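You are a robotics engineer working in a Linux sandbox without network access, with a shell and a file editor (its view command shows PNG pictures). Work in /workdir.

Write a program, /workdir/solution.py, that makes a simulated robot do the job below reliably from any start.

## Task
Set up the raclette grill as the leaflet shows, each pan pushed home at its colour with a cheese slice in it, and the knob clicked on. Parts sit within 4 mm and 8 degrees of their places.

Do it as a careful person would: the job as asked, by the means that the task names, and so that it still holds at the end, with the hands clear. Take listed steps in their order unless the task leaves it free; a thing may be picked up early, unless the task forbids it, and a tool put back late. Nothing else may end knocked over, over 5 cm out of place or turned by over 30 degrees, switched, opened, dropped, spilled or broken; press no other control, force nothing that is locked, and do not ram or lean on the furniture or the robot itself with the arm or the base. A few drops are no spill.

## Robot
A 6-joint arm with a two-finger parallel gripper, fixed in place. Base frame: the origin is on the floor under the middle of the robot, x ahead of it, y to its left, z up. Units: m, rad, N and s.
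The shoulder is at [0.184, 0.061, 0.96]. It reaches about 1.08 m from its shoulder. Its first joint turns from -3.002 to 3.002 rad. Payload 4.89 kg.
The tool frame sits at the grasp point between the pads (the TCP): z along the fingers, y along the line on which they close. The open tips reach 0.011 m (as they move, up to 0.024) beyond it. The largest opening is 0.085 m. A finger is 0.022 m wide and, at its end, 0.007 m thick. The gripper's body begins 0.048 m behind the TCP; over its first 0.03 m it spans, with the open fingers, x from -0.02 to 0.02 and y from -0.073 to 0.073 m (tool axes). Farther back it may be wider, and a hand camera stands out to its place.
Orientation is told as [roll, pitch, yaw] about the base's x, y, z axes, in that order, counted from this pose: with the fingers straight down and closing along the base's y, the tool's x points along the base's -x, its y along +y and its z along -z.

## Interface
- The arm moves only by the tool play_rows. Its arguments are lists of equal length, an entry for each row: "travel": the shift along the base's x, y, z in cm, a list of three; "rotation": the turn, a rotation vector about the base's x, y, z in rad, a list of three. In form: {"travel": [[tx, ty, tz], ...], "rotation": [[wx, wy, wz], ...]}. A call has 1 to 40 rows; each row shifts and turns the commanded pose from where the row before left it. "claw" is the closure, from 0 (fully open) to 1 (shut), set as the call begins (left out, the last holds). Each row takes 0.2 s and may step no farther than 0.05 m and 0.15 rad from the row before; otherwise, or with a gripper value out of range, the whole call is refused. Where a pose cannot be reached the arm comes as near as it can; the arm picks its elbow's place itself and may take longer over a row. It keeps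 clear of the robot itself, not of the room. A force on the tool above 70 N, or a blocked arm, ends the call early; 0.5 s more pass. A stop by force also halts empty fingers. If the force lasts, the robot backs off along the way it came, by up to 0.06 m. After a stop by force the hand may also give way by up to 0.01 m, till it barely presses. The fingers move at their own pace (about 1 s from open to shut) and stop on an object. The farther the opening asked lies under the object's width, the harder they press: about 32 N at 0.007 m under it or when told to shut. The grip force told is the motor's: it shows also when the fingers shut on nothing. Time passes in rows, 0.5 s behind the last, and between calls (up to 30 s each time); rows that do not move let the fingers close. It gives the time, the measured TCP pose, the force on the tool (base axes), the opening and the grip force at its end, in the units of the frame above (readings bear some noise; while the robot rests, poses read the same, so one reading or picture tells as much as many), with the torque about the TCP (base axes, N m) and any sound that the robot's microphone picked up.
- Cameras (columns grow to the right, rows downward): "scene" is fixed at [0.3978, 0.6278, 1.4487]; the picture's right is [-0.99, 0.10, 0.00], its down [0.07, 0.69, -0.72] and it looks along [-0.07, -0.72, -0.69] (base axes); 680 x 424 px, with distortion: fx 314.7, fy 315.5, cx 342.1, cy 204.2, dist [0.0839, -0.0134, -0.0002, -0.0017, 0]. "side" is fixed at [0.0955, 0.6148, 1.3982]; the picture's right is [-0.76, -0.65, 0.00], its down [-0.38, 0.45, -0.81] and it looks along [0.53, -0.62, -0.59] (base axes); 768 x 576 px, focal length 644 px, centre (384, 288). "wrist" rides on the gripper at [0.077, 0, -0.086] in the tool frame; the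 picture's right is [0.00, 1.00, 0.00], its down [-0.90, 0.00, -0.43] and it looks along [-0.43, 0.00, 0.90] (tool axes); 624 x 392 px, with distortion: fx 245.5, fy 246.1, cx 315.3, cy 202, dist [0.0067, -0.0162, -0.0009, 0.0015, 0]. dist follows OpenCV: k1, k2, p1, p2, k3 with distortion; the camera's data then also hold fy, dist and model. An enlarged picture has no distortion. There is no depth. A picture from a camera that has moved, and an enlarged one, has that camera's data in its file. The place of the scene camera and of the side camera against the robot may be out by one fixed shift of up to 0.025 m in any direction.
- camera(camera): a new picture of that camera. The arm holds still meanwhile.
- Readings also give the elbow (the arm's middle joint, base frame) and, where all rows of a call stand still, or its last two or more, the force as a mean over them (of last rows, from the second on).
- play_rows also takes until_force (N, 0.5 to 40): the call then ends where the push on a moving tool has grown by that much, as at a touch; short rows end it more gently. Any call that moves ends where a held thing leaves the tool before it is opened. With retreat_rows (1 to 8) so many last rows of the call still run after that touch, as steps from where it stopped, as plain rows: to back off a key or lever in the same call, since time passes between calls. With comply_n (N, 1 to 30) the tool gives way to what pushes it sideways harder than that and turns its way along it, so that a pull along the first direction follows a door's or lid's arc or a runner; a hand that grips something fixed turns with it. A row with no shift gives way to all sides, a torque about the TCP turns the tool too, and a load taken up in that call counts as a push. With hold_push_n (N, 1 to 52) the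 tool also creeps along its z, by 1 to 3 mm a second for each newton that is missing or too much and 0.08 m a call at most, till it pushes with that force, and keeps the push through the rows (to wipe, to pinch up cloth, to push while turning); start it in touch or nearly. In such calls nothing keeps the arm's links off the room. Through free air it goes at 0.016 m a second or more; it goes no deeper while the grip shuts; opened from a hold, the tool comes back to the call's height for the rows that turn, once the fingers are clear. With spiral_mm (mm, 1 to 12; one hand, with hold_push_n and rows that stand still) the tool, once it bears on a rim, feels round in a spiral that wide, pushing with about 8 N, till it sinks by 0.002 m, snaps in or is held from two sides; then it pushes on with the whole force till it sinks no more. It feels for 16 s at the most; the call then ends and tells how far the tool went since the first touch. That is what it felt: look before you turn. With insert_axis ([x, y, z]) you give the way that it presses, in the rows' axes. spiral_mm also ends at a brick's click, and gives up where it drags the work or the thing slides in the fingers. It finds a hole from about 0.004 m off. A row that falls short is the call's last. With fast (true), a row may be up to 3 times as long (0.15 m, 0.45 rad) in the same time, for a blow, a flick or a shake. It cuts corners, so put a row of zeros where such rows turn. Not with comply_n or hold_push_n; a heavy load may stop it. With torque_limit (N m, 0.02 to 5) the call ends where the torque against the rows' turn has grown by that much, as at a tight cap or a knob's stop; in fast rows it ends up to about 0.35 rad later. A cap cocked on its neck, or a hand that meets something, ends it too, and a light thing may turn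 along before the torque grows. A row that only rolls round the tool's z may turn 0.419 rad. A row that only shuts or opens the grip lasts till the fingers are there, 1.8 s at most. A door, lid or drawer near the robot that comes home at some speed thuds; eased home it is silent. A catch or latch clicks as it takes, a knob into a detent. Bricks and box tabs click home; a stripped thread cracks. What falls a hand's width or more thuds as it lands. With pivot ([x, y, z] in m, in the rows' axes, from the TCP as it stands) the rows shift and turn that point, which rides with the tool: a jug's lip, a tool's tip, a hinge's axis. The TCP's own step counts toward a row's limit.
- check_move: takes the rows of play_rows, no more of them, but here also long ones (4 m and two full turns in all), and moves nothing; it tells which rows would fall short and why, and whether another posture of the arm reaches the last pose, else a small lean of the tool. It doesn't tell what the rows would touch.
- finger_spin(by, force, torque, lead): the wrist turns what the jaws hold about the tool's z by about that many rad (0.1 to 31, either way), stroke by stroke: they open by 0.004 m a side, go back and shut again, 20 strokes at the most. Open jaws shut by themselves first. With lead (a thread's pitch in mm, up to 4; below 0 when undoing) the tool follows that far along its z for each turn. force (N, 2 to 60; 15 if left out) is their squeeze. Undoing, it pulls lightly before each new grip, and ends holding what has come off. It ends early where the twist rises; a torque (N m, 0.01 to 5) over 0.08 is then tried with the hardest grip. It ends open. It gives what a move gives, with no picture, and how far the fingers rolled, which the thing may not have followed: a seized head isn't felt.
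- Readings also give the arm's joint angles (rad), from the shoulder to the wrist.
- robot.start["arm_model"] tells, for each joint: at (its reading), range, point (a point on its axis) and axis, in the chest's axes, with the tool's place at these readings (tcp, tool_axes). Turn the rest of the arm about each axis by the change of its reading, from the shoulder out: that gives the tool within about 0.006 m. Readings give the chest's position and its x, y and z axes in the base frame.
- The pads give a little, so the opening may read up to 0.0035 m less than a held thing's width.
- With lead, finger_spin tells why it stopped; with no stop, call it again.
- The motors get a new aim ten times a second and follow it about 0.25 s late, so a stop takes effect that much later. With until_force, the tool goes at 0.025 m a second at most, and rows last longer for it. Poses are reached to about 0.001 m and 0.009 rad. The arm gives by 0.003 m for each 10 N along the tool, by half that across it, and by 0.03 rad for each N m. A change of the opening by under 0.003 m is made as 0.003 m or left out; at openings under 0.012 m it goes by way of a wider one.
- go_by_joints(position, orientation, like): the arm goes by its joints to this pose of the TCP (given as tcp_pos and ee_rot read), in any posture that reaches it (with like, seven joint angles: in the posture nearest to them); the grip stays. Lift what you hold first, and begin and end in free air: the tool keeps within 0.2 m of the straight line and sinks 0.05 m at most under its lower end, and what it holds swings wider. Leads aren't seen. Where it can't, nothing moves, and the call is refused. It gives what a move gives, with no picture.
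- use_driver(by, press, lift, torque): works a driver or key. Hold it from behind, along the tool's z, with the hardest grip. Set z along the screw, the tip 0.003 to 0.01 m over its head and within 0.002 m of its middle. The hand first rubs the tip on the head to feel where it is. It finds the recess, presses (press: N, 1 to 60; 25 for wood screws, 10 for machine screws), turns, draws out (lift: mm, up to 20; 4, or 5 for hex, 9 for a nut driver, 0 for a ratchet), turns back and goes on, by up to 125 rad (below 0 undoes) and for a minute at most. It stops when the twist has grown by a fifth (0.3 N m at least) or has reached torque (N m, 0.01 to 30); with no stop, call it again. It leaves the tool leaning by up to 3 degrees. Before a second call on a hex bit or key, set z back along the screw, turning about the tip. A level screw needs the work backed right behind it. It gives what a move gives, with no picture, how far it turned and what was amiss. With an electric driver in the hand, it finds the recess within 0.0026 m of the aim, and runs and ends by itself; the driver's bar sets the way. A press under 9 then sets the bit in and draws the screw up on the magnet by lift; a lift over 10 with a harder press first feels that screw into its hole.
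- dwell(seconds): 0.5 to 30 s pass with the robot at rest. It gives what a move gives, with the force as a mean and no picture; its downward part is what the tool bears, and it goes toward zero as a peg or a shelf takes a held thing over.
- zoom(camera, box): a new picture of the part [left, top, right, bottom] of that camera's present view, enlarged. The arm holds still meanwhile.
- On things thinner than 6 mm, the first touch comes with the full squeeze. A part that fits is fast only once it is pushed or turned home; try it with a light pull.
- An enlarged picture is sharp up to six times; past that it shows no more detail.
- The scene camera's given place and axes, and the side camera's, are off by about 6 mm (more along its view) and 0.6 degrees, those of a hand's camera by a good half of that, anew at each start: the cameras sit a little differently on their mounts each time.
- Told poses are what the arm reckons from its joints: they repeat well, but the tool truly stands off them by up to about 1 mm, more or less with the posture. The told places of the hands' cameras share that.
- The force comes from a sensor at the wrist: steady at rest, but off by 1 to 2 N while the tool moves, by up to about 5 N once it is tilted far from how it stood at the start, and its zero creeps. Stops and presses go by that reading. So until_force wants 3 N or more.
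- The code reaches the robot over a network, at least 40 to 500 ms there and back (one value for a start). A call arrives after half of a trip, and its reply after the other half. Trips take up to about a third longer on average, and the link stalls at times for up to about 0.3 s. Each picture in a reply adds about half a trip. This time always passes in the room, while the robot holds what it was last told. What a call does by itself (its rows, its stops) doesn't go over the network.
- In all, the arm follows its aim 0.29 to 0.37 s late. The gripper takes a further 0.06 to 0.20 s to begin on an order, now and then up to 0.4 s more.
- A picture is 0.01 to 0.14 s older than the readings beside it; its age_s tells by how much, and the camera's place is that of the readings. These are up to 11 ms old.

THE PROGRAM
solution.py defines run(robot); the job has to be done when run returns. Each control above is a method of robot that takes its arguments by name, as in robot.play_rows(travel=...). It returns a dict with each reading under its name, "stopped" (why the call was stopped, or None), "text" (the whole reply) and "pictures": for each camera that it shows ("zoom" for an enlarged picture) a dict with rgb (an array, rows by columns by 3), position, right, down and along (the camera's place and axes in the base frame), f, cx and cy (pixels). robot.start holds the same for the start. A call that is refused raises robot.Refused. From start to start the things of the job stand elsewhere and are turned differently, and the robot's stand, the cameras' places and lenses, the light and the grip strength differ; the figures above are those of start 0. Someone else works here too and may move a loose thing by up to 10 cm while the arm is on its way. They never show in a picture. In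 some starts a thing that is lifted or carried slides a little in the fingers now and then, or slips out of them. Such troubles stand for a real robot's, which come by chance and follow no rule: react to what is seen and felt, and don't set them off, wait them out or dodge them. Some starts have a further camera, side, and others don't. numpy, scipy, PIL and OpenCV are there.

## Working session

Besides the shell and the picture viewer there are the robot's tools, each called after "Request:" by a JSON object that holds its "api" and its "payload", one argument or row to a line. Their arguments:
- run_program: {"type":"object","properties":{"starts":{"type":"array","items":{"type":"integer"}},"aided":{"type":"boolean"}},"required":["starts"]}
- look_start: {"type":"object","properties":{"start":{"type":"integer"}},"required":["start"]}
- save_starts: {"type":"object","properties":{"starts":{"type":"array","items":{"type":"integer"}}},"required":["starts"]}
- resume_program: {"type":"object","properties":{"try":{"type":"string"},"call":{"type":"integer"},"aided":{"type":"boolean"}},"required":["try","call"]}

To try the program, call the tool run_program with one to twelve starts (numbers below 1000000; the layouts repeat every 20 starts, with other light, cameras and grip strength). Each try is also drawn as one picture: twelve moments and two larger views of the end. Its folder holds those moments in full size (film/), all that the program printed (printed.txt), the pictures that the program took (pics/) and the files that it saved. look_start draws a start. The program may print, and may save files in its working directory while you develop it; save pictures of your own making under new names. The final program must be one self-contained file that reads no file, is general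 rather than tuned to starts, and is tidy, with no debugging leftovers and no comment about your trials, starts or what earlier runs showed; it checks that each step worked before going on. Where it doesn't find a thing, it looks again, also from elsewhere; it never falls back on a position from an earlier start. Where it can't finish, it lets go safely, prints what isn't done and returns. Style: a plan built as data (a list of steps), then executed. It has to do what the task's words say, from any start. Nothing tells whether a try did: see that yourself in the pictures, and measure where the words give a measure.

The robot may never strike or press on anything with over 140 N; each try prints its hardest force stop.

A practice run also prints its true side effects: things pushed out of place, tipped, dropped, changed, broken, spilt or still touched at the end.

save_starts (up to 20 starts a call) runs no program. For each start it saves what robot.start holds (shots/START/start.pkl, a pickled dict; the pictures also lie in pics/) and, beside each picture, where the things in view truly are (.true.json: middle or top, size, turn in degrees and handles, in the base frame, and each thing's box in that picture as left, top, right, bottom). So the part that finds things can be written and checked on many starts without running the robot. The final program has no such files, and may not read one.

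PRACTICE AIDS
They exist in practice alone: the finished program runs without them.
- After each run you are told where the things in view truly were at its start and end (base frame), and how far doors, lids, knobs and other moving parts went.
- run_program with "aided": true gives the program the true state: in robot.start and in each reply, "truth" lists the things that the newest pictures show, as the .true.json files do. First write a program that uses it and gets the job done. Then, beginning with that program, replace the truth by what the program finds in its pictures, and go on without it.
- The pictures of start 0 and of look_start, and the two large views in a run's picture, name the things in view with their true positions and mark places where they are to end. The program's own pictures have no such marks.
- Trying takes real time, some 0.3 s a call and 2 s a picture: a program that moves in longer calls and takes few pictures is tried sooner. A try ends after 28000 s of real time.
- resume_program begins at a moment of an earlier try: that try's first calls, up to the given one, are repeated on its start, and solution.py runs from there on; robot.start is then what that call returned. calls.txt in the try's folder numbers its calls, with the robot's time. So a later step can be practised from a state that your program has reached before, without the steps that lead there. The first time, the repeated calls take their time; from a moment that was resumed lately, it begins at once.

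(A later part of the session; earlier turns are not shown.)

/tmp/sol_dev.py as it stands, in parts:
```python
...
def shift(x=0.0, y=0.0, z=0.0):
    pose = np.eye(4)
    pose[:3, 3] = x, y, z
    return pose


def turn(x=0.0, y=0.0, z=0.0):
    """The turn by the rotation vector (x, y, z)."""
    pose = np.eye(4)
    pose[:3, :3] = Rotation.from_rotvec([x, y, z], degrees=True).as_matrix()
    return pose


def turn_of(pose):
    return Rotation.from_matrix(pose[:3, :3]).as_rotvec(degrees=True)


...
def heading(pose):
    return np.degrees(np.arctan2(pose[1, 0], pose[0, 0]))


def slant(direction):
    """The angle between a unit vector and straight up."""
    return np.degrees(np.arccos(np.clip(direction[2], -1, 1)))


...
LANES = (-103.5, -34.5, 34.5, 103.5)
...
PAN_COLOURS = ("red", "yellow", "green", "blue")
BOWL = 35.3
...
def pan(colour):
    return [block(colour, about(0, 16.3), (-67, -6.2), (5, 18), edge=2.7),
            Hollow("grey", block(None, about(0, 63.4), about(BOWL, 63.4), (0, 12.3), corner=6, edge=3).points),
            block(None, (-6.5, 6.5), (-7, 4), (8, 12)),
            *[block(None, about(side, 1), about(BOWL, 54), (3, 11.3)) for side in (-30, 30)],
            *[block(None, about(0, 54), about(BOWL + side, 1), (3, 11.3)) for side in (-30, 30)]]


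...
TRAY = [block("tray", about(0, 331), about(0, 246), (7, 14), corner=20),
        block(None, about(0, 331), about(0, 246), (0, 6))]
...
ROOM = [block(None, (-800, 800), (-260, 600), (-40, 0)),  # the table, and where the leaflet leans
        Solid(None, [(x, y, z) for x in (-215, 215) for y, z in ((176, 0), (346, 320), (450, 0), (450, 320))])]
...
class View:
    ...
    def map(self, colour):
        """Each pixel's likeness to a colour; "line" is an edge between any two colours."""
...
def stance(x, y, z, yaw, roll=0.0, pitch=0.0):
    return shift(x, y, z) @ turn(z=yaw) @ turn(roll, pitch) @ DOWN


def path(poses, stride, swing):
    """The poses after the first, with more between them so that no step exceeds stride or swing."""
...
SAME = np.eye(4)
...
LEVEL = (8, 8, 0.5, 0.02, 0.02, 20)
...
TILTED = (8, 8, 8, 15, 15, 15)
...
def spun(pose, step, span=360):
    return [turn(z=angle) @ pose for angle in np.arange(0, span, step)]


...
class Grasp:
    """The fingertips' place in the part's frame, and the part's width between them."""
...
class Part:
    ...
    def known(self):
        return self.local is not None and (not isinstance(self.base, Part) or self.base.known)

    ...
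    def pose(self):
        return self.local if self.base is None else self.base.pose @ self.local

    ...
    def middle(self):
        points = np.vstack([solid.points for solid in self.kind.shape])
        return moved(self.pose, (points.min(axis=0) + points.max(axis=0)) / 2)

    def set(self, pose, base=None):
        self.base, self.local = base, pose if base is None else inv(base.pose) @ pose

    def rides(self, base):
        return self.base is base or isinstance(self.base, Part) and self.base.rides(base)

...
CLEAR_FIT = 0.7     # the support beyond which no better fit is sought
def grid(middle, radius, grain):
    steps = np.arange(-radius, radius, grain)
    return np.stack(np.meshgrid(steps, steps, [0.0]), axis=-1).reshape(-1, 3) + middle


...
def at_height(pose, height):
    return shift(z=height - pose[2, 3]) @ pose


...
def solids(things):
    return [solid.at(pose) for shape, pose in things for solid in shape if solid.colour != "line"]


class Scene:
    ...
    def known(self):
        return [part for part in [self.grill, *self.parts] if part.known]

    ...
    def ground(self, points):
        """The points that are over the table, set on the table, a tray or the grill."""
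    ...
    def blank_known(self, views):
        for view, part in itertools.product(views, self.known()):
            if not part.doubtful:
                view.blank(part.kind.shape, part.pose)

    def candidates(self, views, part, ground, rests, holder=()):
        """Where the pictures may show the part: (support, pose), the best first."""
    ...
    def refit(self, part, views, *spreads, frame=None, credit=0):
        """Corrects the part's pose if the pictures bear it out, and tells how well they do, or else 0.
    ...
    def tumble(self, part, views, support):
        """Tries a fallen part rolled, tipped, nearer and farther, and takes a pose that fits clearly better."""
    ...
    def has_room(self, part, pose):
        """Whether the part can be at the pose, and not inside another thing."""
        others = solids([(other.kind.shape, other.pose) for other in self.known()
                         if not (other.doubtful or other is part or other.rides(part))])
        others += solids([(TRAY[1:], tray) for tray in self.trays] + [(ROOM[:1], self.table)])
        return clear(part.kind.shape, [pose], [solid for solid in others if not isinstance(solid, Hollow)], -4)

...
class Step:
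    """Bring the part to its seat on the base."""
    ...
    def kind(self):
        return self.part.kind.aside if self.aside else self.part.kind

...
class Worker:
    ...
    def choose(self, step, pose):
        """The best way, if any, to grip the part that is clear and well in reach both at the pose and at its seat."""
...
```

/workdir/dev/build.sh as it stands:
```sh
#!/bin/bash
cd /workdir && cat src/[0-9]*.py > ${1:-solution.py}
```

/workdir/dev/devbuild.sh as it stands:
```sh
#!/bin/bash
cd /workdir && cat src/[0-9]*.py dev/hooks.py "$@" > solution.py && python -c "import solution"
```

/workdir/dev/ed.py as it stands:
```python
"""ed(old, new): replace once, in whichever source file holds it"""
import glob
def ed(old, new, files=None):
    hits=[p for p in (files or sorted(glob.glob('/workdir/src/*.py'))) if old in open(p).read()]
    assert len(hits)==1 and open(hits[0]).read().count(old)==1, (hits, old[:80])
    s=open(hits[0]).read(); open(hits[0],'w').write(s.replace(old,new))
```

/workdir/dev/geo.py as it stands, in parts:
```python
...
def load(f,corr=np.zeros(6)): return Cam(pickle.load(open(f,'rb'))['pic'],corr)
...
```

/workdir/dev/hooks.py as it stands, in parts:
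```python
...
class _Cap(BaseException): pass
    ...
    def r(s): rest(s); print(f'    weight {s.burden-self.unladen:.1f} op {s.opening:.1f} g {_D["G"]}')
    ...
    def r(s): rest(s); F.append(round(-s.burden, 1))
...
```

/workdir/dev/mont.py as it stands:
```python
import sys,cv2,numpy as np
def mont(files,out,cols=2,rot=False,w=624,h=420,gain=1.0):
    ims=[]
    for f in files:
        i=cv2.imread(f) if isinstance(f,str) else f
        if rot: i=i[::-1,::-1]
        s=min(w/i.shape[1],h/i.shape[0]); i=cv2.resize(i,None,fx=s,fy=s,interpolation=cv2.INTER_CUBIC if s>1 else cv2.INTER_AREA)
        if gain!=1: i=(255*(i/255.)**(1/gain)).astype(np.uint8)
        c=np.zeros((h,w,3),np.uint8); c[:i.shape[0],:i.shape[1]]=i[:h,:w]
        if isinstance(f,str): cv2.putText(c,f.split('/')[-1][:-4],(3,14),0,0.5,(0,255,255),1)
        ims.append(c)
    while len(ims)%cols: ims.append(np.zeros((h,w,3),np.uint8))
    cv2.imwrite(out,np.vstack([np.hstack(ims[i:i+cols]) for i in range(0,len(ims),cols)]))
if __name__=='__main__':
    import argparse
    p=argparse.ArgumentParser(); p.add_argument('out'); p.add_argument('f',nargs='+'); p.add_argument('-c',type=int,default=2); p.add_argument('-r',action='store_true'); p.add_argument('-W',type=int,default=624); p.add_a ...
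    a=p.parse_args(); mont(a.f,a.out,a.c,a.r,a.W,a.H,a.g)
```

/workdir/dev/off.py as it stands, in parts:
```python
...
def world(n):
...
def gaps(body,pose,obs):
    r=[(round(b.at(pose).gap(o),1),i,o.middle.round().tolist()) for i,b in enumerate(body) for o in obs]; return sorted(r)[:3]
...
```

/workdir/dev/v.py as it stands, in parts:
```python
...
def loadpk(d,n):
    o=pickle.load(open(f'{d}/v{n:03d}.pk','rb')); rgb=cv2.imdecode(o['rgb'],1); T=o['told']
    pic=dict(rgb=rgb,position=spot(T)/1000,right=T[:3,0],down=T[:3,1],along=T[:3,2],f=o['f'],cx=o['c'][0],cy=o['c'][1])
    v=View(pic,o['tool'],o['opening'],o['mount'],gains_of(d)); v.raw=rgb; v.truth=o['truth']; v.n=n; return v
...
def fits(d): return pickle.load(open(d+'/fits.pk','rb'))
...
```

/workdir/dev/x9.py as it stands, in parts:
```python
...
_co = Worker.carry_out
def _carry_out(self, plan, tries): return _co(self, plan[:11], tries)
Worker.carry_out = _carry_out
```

View /workdir/v/a.png

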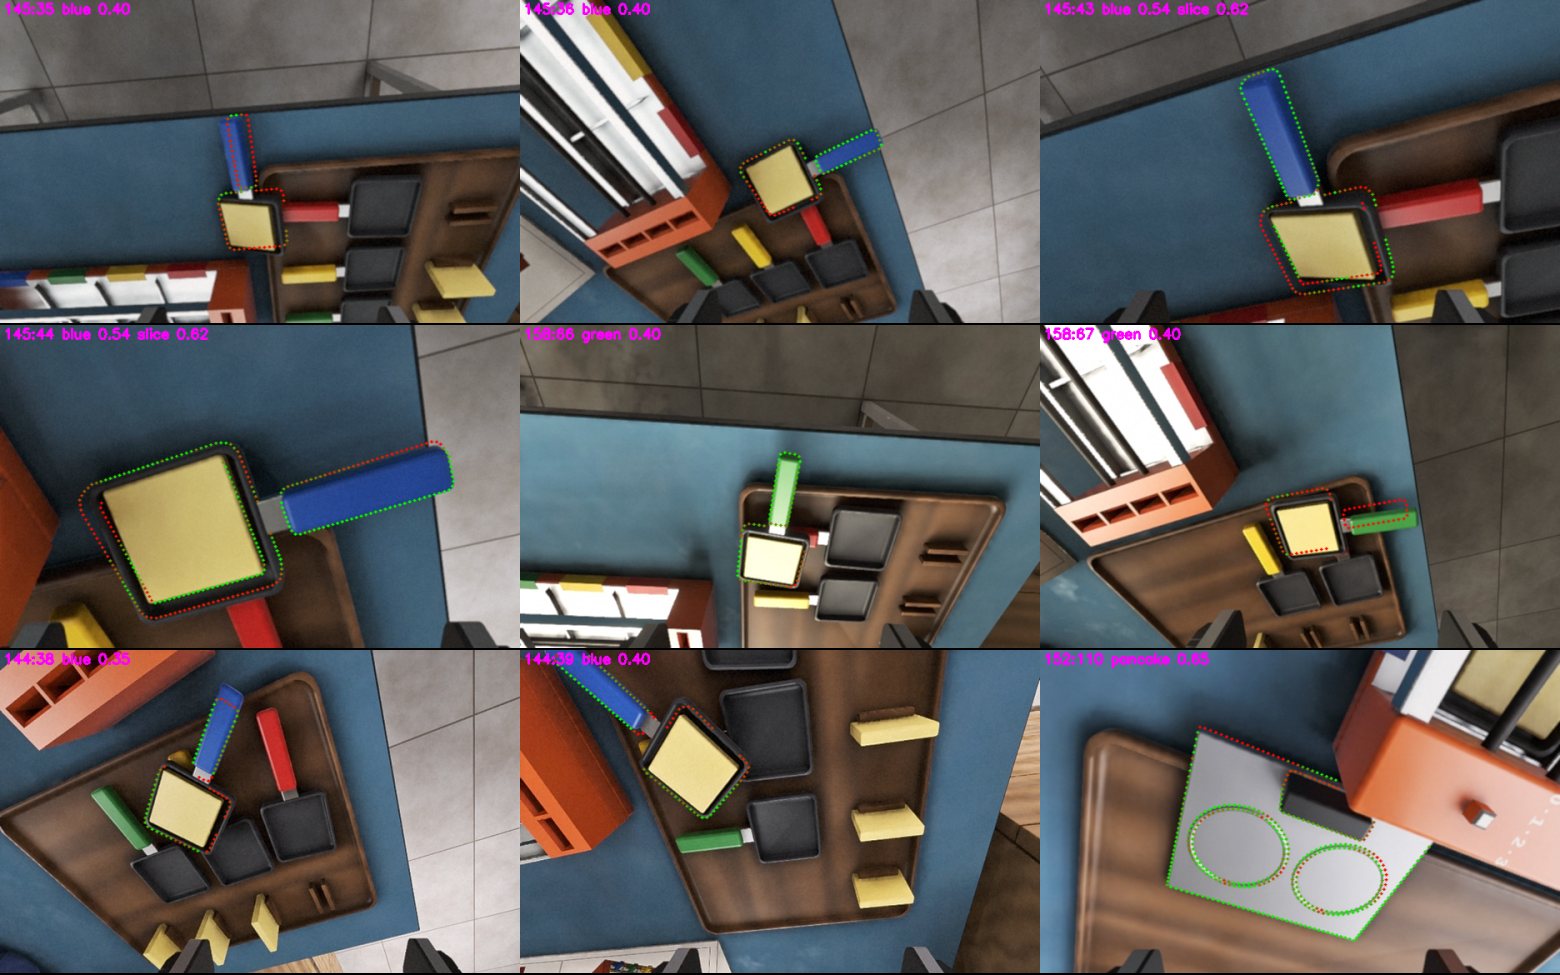

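```bash
cd /workdir/dev; cat real.py t.py | head -80
```

```text
# what the planner makes of stray scrapers that were really seen
from srch import *
C=pickle.load(open('/tmp/cases.pk','rb')); H={i:(s,p) for k in (0,1) for i,s,p in pickle.load(open(f'/tmp/hop{k}.pk','rb'))}
def plan_for(sc,step):
    w=Worker(sc); out=[]
    w.carry=lambda s: out.append(('aside %d' if s.aside else 'direct %d')%s.kind.grasps.index(w.choose(s,s.part.pose)[0]))
    w.drag=lambda p,way,places: out.append(f'drag {way.round()[:2]}'); w.slide=lambda s: out.append('slide')
    try: w.advance(step)
    except Trouble as e: out.append('NO '+str(e))
    return out[0]
def poses():
    for i,(d,f) in enumerate(C):
        s,p=H.get(i,(0,None)); s,p=(s,p) if s>max(.68,f['sup']+.08) else (f['sup'],f['pose'])
        if s>.55 and ('027' in d or '029' in d or '03' in d[-12:-9]): yield i,d.split('/')[-1],p
if __name__=='__main__':
  tot={}; sel=eval(sys.argv[2]) if len(sys.argv)>2 else None
  for i,run,p in poses():
    if (i%2!=int(sys.argv[1]) if not sel else i not in sel): continue
    sc,plan,d,F=scene_of(run,int(run.split('start')[1])%20); step=plan[-2]; step.part.set(p); t=time.process_time()
    if not sc.has_room(step.part,p): continue
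    sc.arm.pose=stance(*step.part.middle+(0,0,200),0); r=plan_for(sc,step); tot[r.split()[0]]=tot.get(r.split()[0],0)+1
    if r[:2] in ('NO','dr') or sel: print(i,run,moved(inv(sc.grill.pose),step.part.middle).round(),'axis',(p[:3,2]@sc.grill.pose[:3,:3]).round(1),'flat %.1f'%abs(p[2,1]),r,f'{time.process_time()-t:.0f}s',flush=True)
  print(tot)
import sys,pickle,glob,importlib.util,subprocess,numpy as np,cv2
import os; subprocess.run(['/workdir/dev/build.sh',f'/tmp/sol_{os.getpid()}.tmp']); os.replace(f'/tmp/sol_{os.getpid()}.tmp','/tmp/sol_dev.py'); sys.dont_write_bytecode=True; cv2.setNumThreads(1)
sys.path.insert(0,'/tmp'); sys.path.insert(0,'/workdir/dev')
import sol_dev as S
from sol_dev import *
from mont import mont
np.set_printoptions(precision=2,suppress=True,linewidth=200)
def loadv(f,mount=None):
    d=pickle.load(open(f,'rb')); T=shift(*1000*np.array(d['tcp'])); T[:3,:3]=d['R']; pic=d['pic']
    if 'dist' in pic and np.any(pic['dist']):
        K=np.array([[pic['f'],0,pic['cx']],[0,pic['fy'],pic['cy']],[0,0,1]]); K2=K.copy(); K2[1,1]=pic['f']
        pic=dict(pic,rgb=cv2.undistort(pic['rgb'],K,np.array(pic['dist']),None,K2))
    v=View(pic,T,d.get('opening',0.085)*1000,np.eye(4) if mount is None else mount); v.raw=pic['rgb']; v.name=f; v.truth=d.get('truth'); return v
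def draw(v,items,scale=2,g=1.2):
    im=cv2.resize((255*(v.raw[:,:,::-1]/255.)**(1/g)).astype(np.uint8),None,fx=scale,fy=scale,interpolation=cv2.INTER_CUBIC)
    for shape,T,*c in items:
        for s in shape:
            P=moved(T,s.points)
            if moved(inv(v.camera),P)[:,2].min()<5: continue
            h=cv2.convexHull(np.float32((v.project(P)+0.5)*scale-0.5))
            cv2.polylines(im,[np.int32(h*16)],True,c[0] if c else ((0,255,0) if s.colour else (255,0,255)),1,cv2.LINE_AA,4)
    return im
def true_pose(t):
    n=t['name']; c=1000*np.array(t['centre']); T=shift(*c)@turn(z=t['yaw'])
    if 'slice' in n: return 'slice',SLICE,T@turn(x=t['tilt'])@shift(z=-4)
    T=T@shift(z=-500*t['size'][2])
    if 'grill' in n: return 'grill',GRILL,T
    if 'plate' in n: k=n.split()[0]; return k,RIBBED if k=='ribbed' else PANCAKE,T
    if 'pan' in n: return n.split()[0],pan(n.split()[0]),T
    if 'knob' in n: return 'knob',KNOB,T
    return 'scraper',SCRAPER,T
def corr2T(c): return shift(*1000*c[:3])@turn(*np.degrees(c[3:]))

def show_edges(v,shape,pose,screens=(),reach=1,scale=1,im=None):
    if im is None: im=draw(v,[],scale)
    e=find_edges(v,shape,pose,reach,list(screens)); sup=e.support()
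    for p,q,s in zip(v.project(e.points),v.project(e.points+e.outward*e.gap[:,None]),sup):
        cv2.circle(im,tuple(np.int32(((p+.5)*scale-.5)*16)),16,(0,int(255*s),int(255*(1-s))),-1,cv2.LINE_AA,4)
    return im
```

```bash
cd /workdir/dev; cat srch.py | head -40; python - <<'EOF'
import pickle,glob
for d in sorted(glob.glob('/workdir/runs/0[23]*')):
    try: F=pickle.load(open(d+'/fits.pk','rb'))
    except Exception as e: continue
    L=[(f['v'],f['name'],round(float(f['sup']),2)) for f in F if f['who']=='search' and f['name'] in('red','green','blue','yellow') and f['sup']>0.28]
    if L: print(d[-12:],len(L),L[:4])
EOF
```

```text
# replays the rough search on saved views
from off import *
from v import fits,loadpk,scr
import re,time
def scene_of(run,n):
    d='/workdir/runs/'+run; F=fits(d); sc,plan=world(n)
    l=[l for l in open(d+'/printed.txt') if 'mount' in l][-1]
    T=re.findall(r'array\(\[([^\]]*)\]\), np.float64\(([^)]*)\)',l); sc.trays=[shift(*map(float,a.split(',')))@turn(z=float(b)) for a,b in T]
    sc.grill.set([f for f in F if f['name']=='grill' and f['ok']][-1]['pose']); sc.table=at_height(sc.table,sc.grill.pose[2,3]); sc.table[:2,3]=np.mean(sc.trays,0)[:2,3]
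    for s in plan:
        if s.part.known and s.part.name!='cheese slice': s.part.set(s.goal,s.base)
    return sc,plan,d,F
if __name__=='__main__':
  for run,n,k,ns,true in (('031_start141',1,11,(220,221),(530,180,794)),('031_start140',0,13,(108,109),(564,116,863)),('031_start140',0,13,(110,111),(564,116,863)),('031_start141',1,12,(387,388),(585,-131,743)),('031_start141',1,14,(349,350),(359,55,763)),('031_start143',3,13,(197,198),(567,-133,751)),('031_start140',0,12,(277,278),(563,-418,774))):
    sc,plan,d,F=scene_of(run,n); part=plan[k].part; part.set(None); views=[loadpk(d,i) for i in ns]; t=time.process_time()
    sc.blank_known(views); middle=np.r_[np.array(true[:2])+(20,-30),740]
    found=sc.candidates(views,part,sc.ground(grid(middle,150,3)),[*part.kind.rests,*part.kind.strays])
    print(run,ns,[(round(float(s),2),int(norm(moved(p,(0,0,56))-true)),round(slant(p[:3,2])),sc.has_room(part,shift(z=10)@p)) for s,p in found[:5]],f'{time.process_time()-t:.0f}s')
s/022_start0 1 [([76, 77], 'red', 0.34)]
/022_start11 1 [([76, 77], 'red', 0.66)]
/022_start15 1 [([76, 77], 'red', 0.7)]
s/022_start4 1 [([76, 77], 'red', 0.42)]
s/022_start7 1 [([76, 77], 'red', 0.79)]
s/022_start8 1 [([76, 77], 'red', 0.43)]
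s/024_start0 4 [([30, 31], 'blue', 0.4), ([36, 37], 'blue', 0.44), ([64, 65], 'blue', 0.4), ([70, 71], 'blue', 0.44)]
/024_start11 1 [([30, 31], 'blue', 0.73)]
/024_start15 2 [([34, 35], 'blue', 0.31), ([36, 37], 'blue', 0.36)]
s/024_start4 1 [([52, 53], 'yellow', 0.85)]
s/024_start7 1 [([52, 53], 'yellow', 0.5)]
s/024_start8 1 [([63, 64], 'red', 0.47)]
/025_start66 1 [([30, 31], 'blue', 0.71)]
/025_start70 1 [([41, 42], 'green', 0.76)]
/027_start92 1 [([68, 69], 'red', 0.66)]
028_start100 7 [([26, 27], 'blue', 0.49), ([32, 33], 'blue', 0.49), ([38, 39], 'blue', 0.51), ([64, 65], 'green', 0.32)]
028_start101 3 [([46, 47], 'green', 0.38), ([52, 53], 'green', 0.6), ([94, 95], 'red', 0.65)]
028_start102 1 [([81, 82], 'red', 0.64)]
028_start103 1 [([99, 100], 'red', 0.36)]
028_start104 2 [([26, 27], 'blue', 0.29), ([28, 29], 'blue', 0.39)]
028_start105 2 [([32, 33], 'blue', 0.82), ([96, 97], 'red', 0.49)]
028_start106 2 [([59, 60], 'green', 0.67), ([101, 102], 'red', 0.78)]
028_start107 7 [([67, 68], 'yellow', 0.48), ([97, 98], 'red', 0.47), ([103, 104], 'red', 0.48), ([109, 110], 'red', 0.36)]
030_start124 1 [([59, 60], 'red', 0.75)]
037_start144 21 [([35, 36], 'blue', 0.31), ([37, 38], 'blue', 0.35), ([39, 40], 'blue', 0.4), ([41, 42], 'blue', 0.35)]
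037_start145 7 [([35, 36], 'blue', 0.4), ([37, 38], 'blue', 0.44), ([39, 40], 'blue', 0.61), ([65, 66], 'blue', 0.34)]
037_start147 2 [([70, 71], 'yellow', 0.31), ([72, 73], 'yellow', 0.4)]
037_start149 2 [([26, 27], 'blue', 0.84), ([48, 49], 'green', 0.85)]
037_start152 2 [([37, 38], 'green', 0.8), ([89, 90], 'red', 0.8)]
037_start158 7 [([35, 36], 'blue', 0.75), ([66, 67], 'green', 0.4), ([68, 69], 'green', 0.39), ([70, 71], 'green', 0.46)]
```

```bash
cd /workdir/dev; export OMP_NUM_THREADS=1; cat > pn.py <<'EOF'
from srch import *
def scene(run,n,colour):
    d='/workdir/runs/'+run; F=fits(d); sc,plan=world(n)
    l=[l for l in open(d+'/printed.txt') if 'mount' in l][-1]
    T=re.findall(r'array\(\[([^\]]*)\]\), np.float64\(([^)]*)\)',l); sc.trays=[shift(*map(float,a.split(',')))@turn(z=float(b)) for a,b in T]
    sc.grill.set([f for f in F if f['name']=='grill' and f['ok']][-1]['pose']); sc.table=at_height(sc.table,sc.grill.pose[2,3]); sc.table[:2,3]=np.mean(sc.trays,0)[:2,3]
    for s in plan:
        if s.part.name==colour+' pan': part=s.part; part.set(None); part.laid_out=False; part.doubtful=True; break
        s.part.set(s.goal,s.base)
    return sc,part,d,F
CASES=[('037_start144',(35,36)),('037_start144',(37,38)),('037_start144',(107,108)),('037_start145',(35,36)),('037_start145',(37,38)),('037_start158',(66,67)),('037_start158',(68,69)),('037_start147',(70,71)),
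('037_start149',(26,27)),('028_start100',(26,27)),('028_start100',(64,65)),('028_start101',(46,47)),('028_start103',(99,100)),('028_start104',(26,27)),('028_start105',(96,97)),('028_start107',(67,68)),('028_start107',(97,98)),('037_start152',(37,38))]
V=dict(old=[],high=spun(shift(z=17),10),roll=spun(shift(z=17),10)+[p for a in(-20,20) for p in spun(shift(z=11)@turn(y=a),10)])
for run,ns in CASES[int(sys.argv[1])::2]:
    F=fits('/workdir/runs/'+run); f=[f for f in F if tuple(f['v'])==ns and f['who']=='search'][0]
    for name,strays in V.items():
        sc,part,d,F=scene(run,int(run.split('start')[1])%20,f['name']); views=[loadpk(d,i) for i in ns]; t=time.process_time(); sc.blank_known(views)
        found=sc.candidates(views,part,sc.ground(grid(at_height(f['pose'],740)[:3,3]+(10,-15,0),150,3)),[*part.kind.rests,*strays]); t1=time.process_time()-t; out=[]
        for s0,p in [(s,p) for s,p in found if sc.has_room(part,shift(z=10)@p)][:2]:
            part.set(p); s=sc.refit(part,views,LEVEL,TILTED); s1=s
            if s<CLEAR_FIT and strays: s=sc.tumble(part,views,s)
            out.append(f"{s0:.2f}>{s1:.2f}>{s:.2f} {part.middle.round()} sl{slant(part.pose[:3,2]):.0f} {'ok' if s and sc.has_room(part,part.pose) else 'NO'}")
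            if out[-1][-2:]=='ok': break
        print(run[-3:],ns,f['name'],name,f'{t1:.0f}s/{time.process_time()-t:.0f}s',out,flush=True)
EOF
(python pn.py 0 > /tmp/p0.txt 2>&1 & python pn.py 1 > /tmp/p1.txt 2>&1; wait); cat /tmp/p0.txt /tmp/p1.txt | cut -c1-170
```

```text
144 (35, 36) blue old 3s/3s []
144 (35, 36) blue high 3s/12s ['0.57>0.58>0.67 [592. 279. 769.] sl3 ok']
144 (35, 36) blue roll 4s/13s ['0.57>0.58>0.67 [592. 279. 769.] sl3 ok']
144 (107, 108) green old 2s/6s ['0.36>0.74>0.74 [433. 253. 747.] sl18 NO', '0.36>0.74>0.74 [433. 253. 747.] sl18 NO']
144 (107, 108) green high 3s/6s ['0.40>0.74>0.74 [433. 253. 747.] sl18 NO', '0.37>0.74>0.74 [433. 253. 747.] sl18 NO']
144 (107, 108) green roll 3s/6s ['0.40>0.74>0.74 [433. 253. 747.] sl18 NO', '0.38>0.73>0.73 [433. 253. 747.] sl18 NO']
145 (37, 38) blue old 3s/3s []
145 (37, 38) blue high 3s/5s ['0.53>0.71>0.71 [503. 280. 759.] sl19 ok']
145 (37, 38) blue roll 2s/7s ['0.69>0.69>0.69 [503. 280. 759.] sl20 ok']
158 (68, 69) green old 3s/3s []
158 (68, 69) green high 2s/5s ['0.62>0.82>0.82 [415. 328. 771.] sl7 NO', '0.61>0.82>0.82 [415. 328. 771.] sl7 NO']
158 (68, 69) green roll 3s/7s ['0.61>0.82>0.82 [415. 328. 771.] sl7 NO', '0.61>0.82>0.82 [415. 328. 771.] sl7 NO']
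149 (26, 27) blue old 1s/1s ['0.82>0.82>0.82 [361.  57. 749.] sl0 ok']
149 (26, 27) blue high 2s/2s ['0.82>0.82>0.82 [361.  57. 749.] sl0 ok']
149 (26, 27) blue roll 3s/3s ['0.82>0.82>0.82 [361.  57. 749.] sl0 ok']
100 (64, 65) green old 2s/2s []
100 (64, 65) green high 3s/3s []
100 (64, 65) green roll 4s/4s []
103 (99, 100) red old 1s/3s ['0.64>0.64>0.64 [363. 279. 755.] sl0 ok']
103 (99, 100) red high 1s/6s ['0.64>0.64>0.64 [363. 279. 755.] sl0 ok']
103 (99, 100) red roll 2s/7s ['0.64>0.64>0.64 [363. 279. 755.] sl0 ok']
105 (96, 97) red old 2s/2s ['0.82>0.82>0.82 [503. 229. 749.] sl0 ok']
105 (96, 97) red high 2s/2s ['0.82>0.82>0.82 [503. 229. 749.] sl0 ok']
105 (96, 97) red roll 3s/3s ['0.82>0.82>0.82 [503. 229. 749.] sl0 ok']
107 (97, 98) red old 1s/1s ['0.80>0.79>0.79 [413. 291. 749.] sl0 ok']
107 (97, 98) red high 2s/2s ['0.79>0.79>0.79 [413. 291. 749.] sl0 ok']
107 (97, 98) red roll 3s/3s ['0.79>0.79>0.79 [413. 291. 749.] sl0 ok']
144 (37, 38) blue old 3s/3s []
144 (37, 38) blue high 2s/8s ['0.63>0.63>0.73 [591. 279. 770.] sl4 ok']
144 (37, 38) blue roll 3s/8s ['0.63>0.63>0.73 [591. 279. 770.] sl4 ok']
145 (35, 36) blue old 3s/3s []
145 (35, 36) blue high 3s/5s ['0.47>0.74>0.74 [503. 280. 759.] sl18 ok']
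145 (35, 36) blue roll 2s/6s ['0.70>0.70>0.70 [504. 280. 759.] sl20 NO', '0.49>0.76>0.76 [503. 280. 759.] sl19 ok']
158 (66, 67) green old 3s/3s []
158 (66, 67) green high 2s/7s ['0.62>0.62>0.73 [415. 328. 771.] sl168 ok']
158 (66, 67) green roll 3s/8s ['0.62>0.62>0.73 [415. 328. 771.] sl168 ok']
147 (70, 71) yellow old 3s/3s []
147 (70, 71) yellow high 4s/12s ['0.34>0.68>0.68 [442. 432. 772.] sl12 ok']
147 (70, 71) yellow roll 5s/12s ['0.34>0.68>0.68 [442. 432. 772.] sl12 ok']
100 (26, 27) blue old 1s/1s ['0.83>0.83>0.83 [465. -60. 748.] sl0 ok']
100 (26, 27) blue high 2s/2s ['0.83>0.83>0.83 [465. -60. 748.] sl0 ok']
100 (26, 27) blue roll 3s/3s ['0.83>0.83>0.83 [465. -60. 748.] sl0 ok']
101 (46, 47) green old 1s/1s ['0.72>0.72>0.72 [326.   5. 749.] sl0 ok']
101 (46, 47) green high 1s/1s ['0.72>0.72>0.72 [326.   5. 749.] sl0 ok']
101 (46, 47) green roll 2s/2s ['0.72>0.72>0.72 [326.   5. 749.] sl0 ok']
104 (26, 27) blue old 5s/7s ['0.43>0.00>0.00 [591.  90. 828.] sl0 NO']
104 (26, 27) blue high 8s/19s ['0.43>0.00>0.00 [591.  90. 828.] sl0 NO']
104 (26, 27) blue roll 14s/24s ['0.43>0.00>0.00 [591.  90. 828.] sl0 NO']
107 (67, 68) yellow old 3s/6s ['0.47>0.68>0.68 [464. 426. 765.] sl7 ok']
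107 (67, 68) yellow high 4s/14s ['0.47>0.68>0.68 [464. 426. 765.] sl7 ok']
107 (67, 68) yellow roll 4s/14s ['0.47>0.68>0.68 [465. 426. 765.] sl7 ok']
152 (37, 38) green old 1s/1s ['0.78>0.78>0.78 [362. 176. 748.] sl0 ok']
152 (37, 38) green high 2s/2s ['0.78>0.78>0.78 [362. 176. 748.] sl0 ok']
152 (37, 38) green roll 3s/3s ['0.78>0.78>0.78 [362. 176. 748.] sl0 ok']
```

```bash
cd /workdir/dev; export OMP_NUM_THREADS=1; cat > /tmp/e5.py <<'EOF'
from ed import ed
ed('''    twins: list = (SAME,)      # turns that leave it looking the same
''','''    twins: list = (SAME,)      # turns that leave it looking the same
    near_twins: list = ()      # turns that leave it looking much the same
''')
ed('''        turns = [SAME, turn(y=180), turn(z=90), *[turn(*side * angles) for angles in np.diag((20, 20, 45)) for side in (1, -1)]]
''','''        turns = [SAME, *part.kind.near_twins, *[turn(*side * by) for by in np.diag((20, 20, 45)) for side in (1, -1)]]
''')
ed('''    twins=spun(SAME, 180), grasps=[Grasp((0, 0, 92), 0, 0, 7)] + [''','''    twins=spun(SAME, 180), near_twins=[turn(y=180), turn(z=90)], grasps=[Grasp((0, 0, 92), 0, 0, 7)] + [''')
ed('''        pan(colour), spun(SAME, 10), 0.48,
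''','''        pan(colour), spun(SAME, 10), 0.48, strays=spun(ON_A_PAN, 10),
''')
ed('''def pan_kind(colour):''','''ON_A_PAN = shift(z=17)


def pan_kind(colour):''')
EOF
PYTHONPATH=. python /tmp/e5.py; cat > /tmp/g.py <<'EOF'
import sys; sys.argv=['x','99']; sys.path.insert(0,'/workdir/dev')
from pn import *
for run,ns,c in (('037_start158',(68,69),'green'),('037_start158',(66,67),'green'),('037_start145',(35,36),'blue'),('037_start144',(35,36),'blue'),('037_start144',(107,108),'green')):
    sc,part,d,F=scene(run,int(run.split('start')[1])%20,c); views=[loadpk(d,i) for i in ns]; sc.blank_known(views); f=[f for f in F if tuple(f['v'])==ns and f['who']=='search'][0]
    found=sc.candidates(views,part,sc.ground(grid(at_height(f['pose'],740)[:3,3]+(10,-15,0),150,3)),[*part.kind.rests,*part.kind.strays])
    p=[p for s,p in found if sc.has_room(part,shift(z=10)@p)][0]; part.set(p); s=sc.refit(part,views,LEVEL,TILTED); print(run,s,part.middle,turn_of(turn(z=-heading(part.pose))@part.pose))
    if s<.7: s=sc.tumble(part,views,s); print('  tumbled',s,part.middle,turn_of(turn(z=-heading(part.pose))@part.pose))
    others=solids([(o.kind.shape,o.pose) for o in sc.known() if not(o.doubtful or o is part or o.rides(part))])+solids([(TRAY[1:],t) for t in sc.trays]+[(ROOM[:1],sc.table)])
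    print('  ',gaps(part.kind.shape,part.pose,[o for o in others if not isinstance(o,Hollow)]))
    step=Step('x',part,sc.grill,shift(0,-BOWL,20)); step.seat=shift(dict(zip(PAN_COLOURS,LANES))[c],-BOWL,20); sc.arm.pose=stance(*part.middle+(0,0,200),0); r=Worker(sc).choose(step,part.pose); print('  ',r and (r[0],r[3]))
EOF
python /tmp/g.py
```

```text
037_start158 0.8213497219916613 [414.53 328.44 771.21] [-6.24  3.6   0.2 ]
   [(np.float64(-5.2), 1, [429.0, 338.0, 758.0]), (np.float64(-1.6), 3, [429.0, 338.0, 758.0]), (np.float64(1.5), 5, [429.0, 338.0, 758.0])]
   (Grasp(tip=(0, -55, 5), spin=90, lean=14, width=16, short=0), 16)
037_start158 0.615639975346351 [412.75 328.19 769.88] [-0. -0. -0.]
  tumbled 0.615639975346351 [412.75 328.19 769.88] [-0. -0. -0.]
   [(np.float64(-3.1), 1, [429.0, 338.0, 758.0]), (np.float64(-0.1), 3, [429.0, 338.0, 758.0]), (np.float64(0.8), 5, [429.0, 338.0, 758.0])]
   (Grasp(tip=(0, -55, 5), spin=90, lean=14, width=16, short=0), 16)
037_start145 0.7451352019990418 [503.17 280.14 759.16] [ 1.76 18.08 -0.28]
   [(np.float64(-3.8), 1, [529.0, 338.0, 758.0]), (np.float64(-0.8), 3, [529.0, 338.0, 758.0]), (np.float64(2.7), 1, [817.0, 90.0, 719.0])]
   (Grasp(tip=(0, -55, 5), spin=90, lean=14, width=16, short=0), 16)
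037_start144 0.5796950032677287 [591.4  279.34 770.55] [ 0. -0.  0.]
  tumbled 0.6672651575931288 [591.57 279.31 769.47] [ 2.91 -0.13  0.  ]
   [(np.float64(-3.2), 1, [608.0, 288.0, 758.0]), (np.float64(-0.3), 5, [608.0, 288.0, 758.0]), (np.float64(1.7), 4, [608.0, 288.0, 758.0])]
   None
037_start144 0.7359016020491751 [432.87 252.89 746.99] [18.   -1.22  0.19]
   [(np.float64(-16.3), 0, [817.0, 35.0, 720.0]), (np.float64(0.4), 1, [817.0, 35.0, 720.0]), (np.float64(1.1), 1, [648.0, 361.0, 743.0])]
   None
```

```bash
cd /workdir/dev; cat > /tmp/e6.py <<'EOF'
from ed import ed
ed("if not isinstance(solid, Hollow)], -4)","if not isinstance(solid, Hollow)], -6)")
ed('''            better = [item for item in fits if item[1] > best + 0.02 and (item[1] < 0.5 or self.has_room(part, item[0]))]
''','''            better = [(found, share) for found, share in fits
                      if share > best + 0.02 and (share < 0.5 or self.has_room(part, found))]
''')
EOF
PYTHONPATH=. python /tmp/e6.py; sed -e "s/_X\['at'\] = dict(.*/_X['at'] = dict(slice=[], pan=[0,1,2,3], plate=[], knob=[], scraper=[])/; s/plan\[:11\]/plan[:8]/; s/4000/3000/" x9.py > x14.py; echo "Scene.inspect = lambda self: None" >> x14.py; cd ..; dev/devbuild.sh dev/x14.py; python -m py_compile solution.py && echo ok
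```

```text
ok
```

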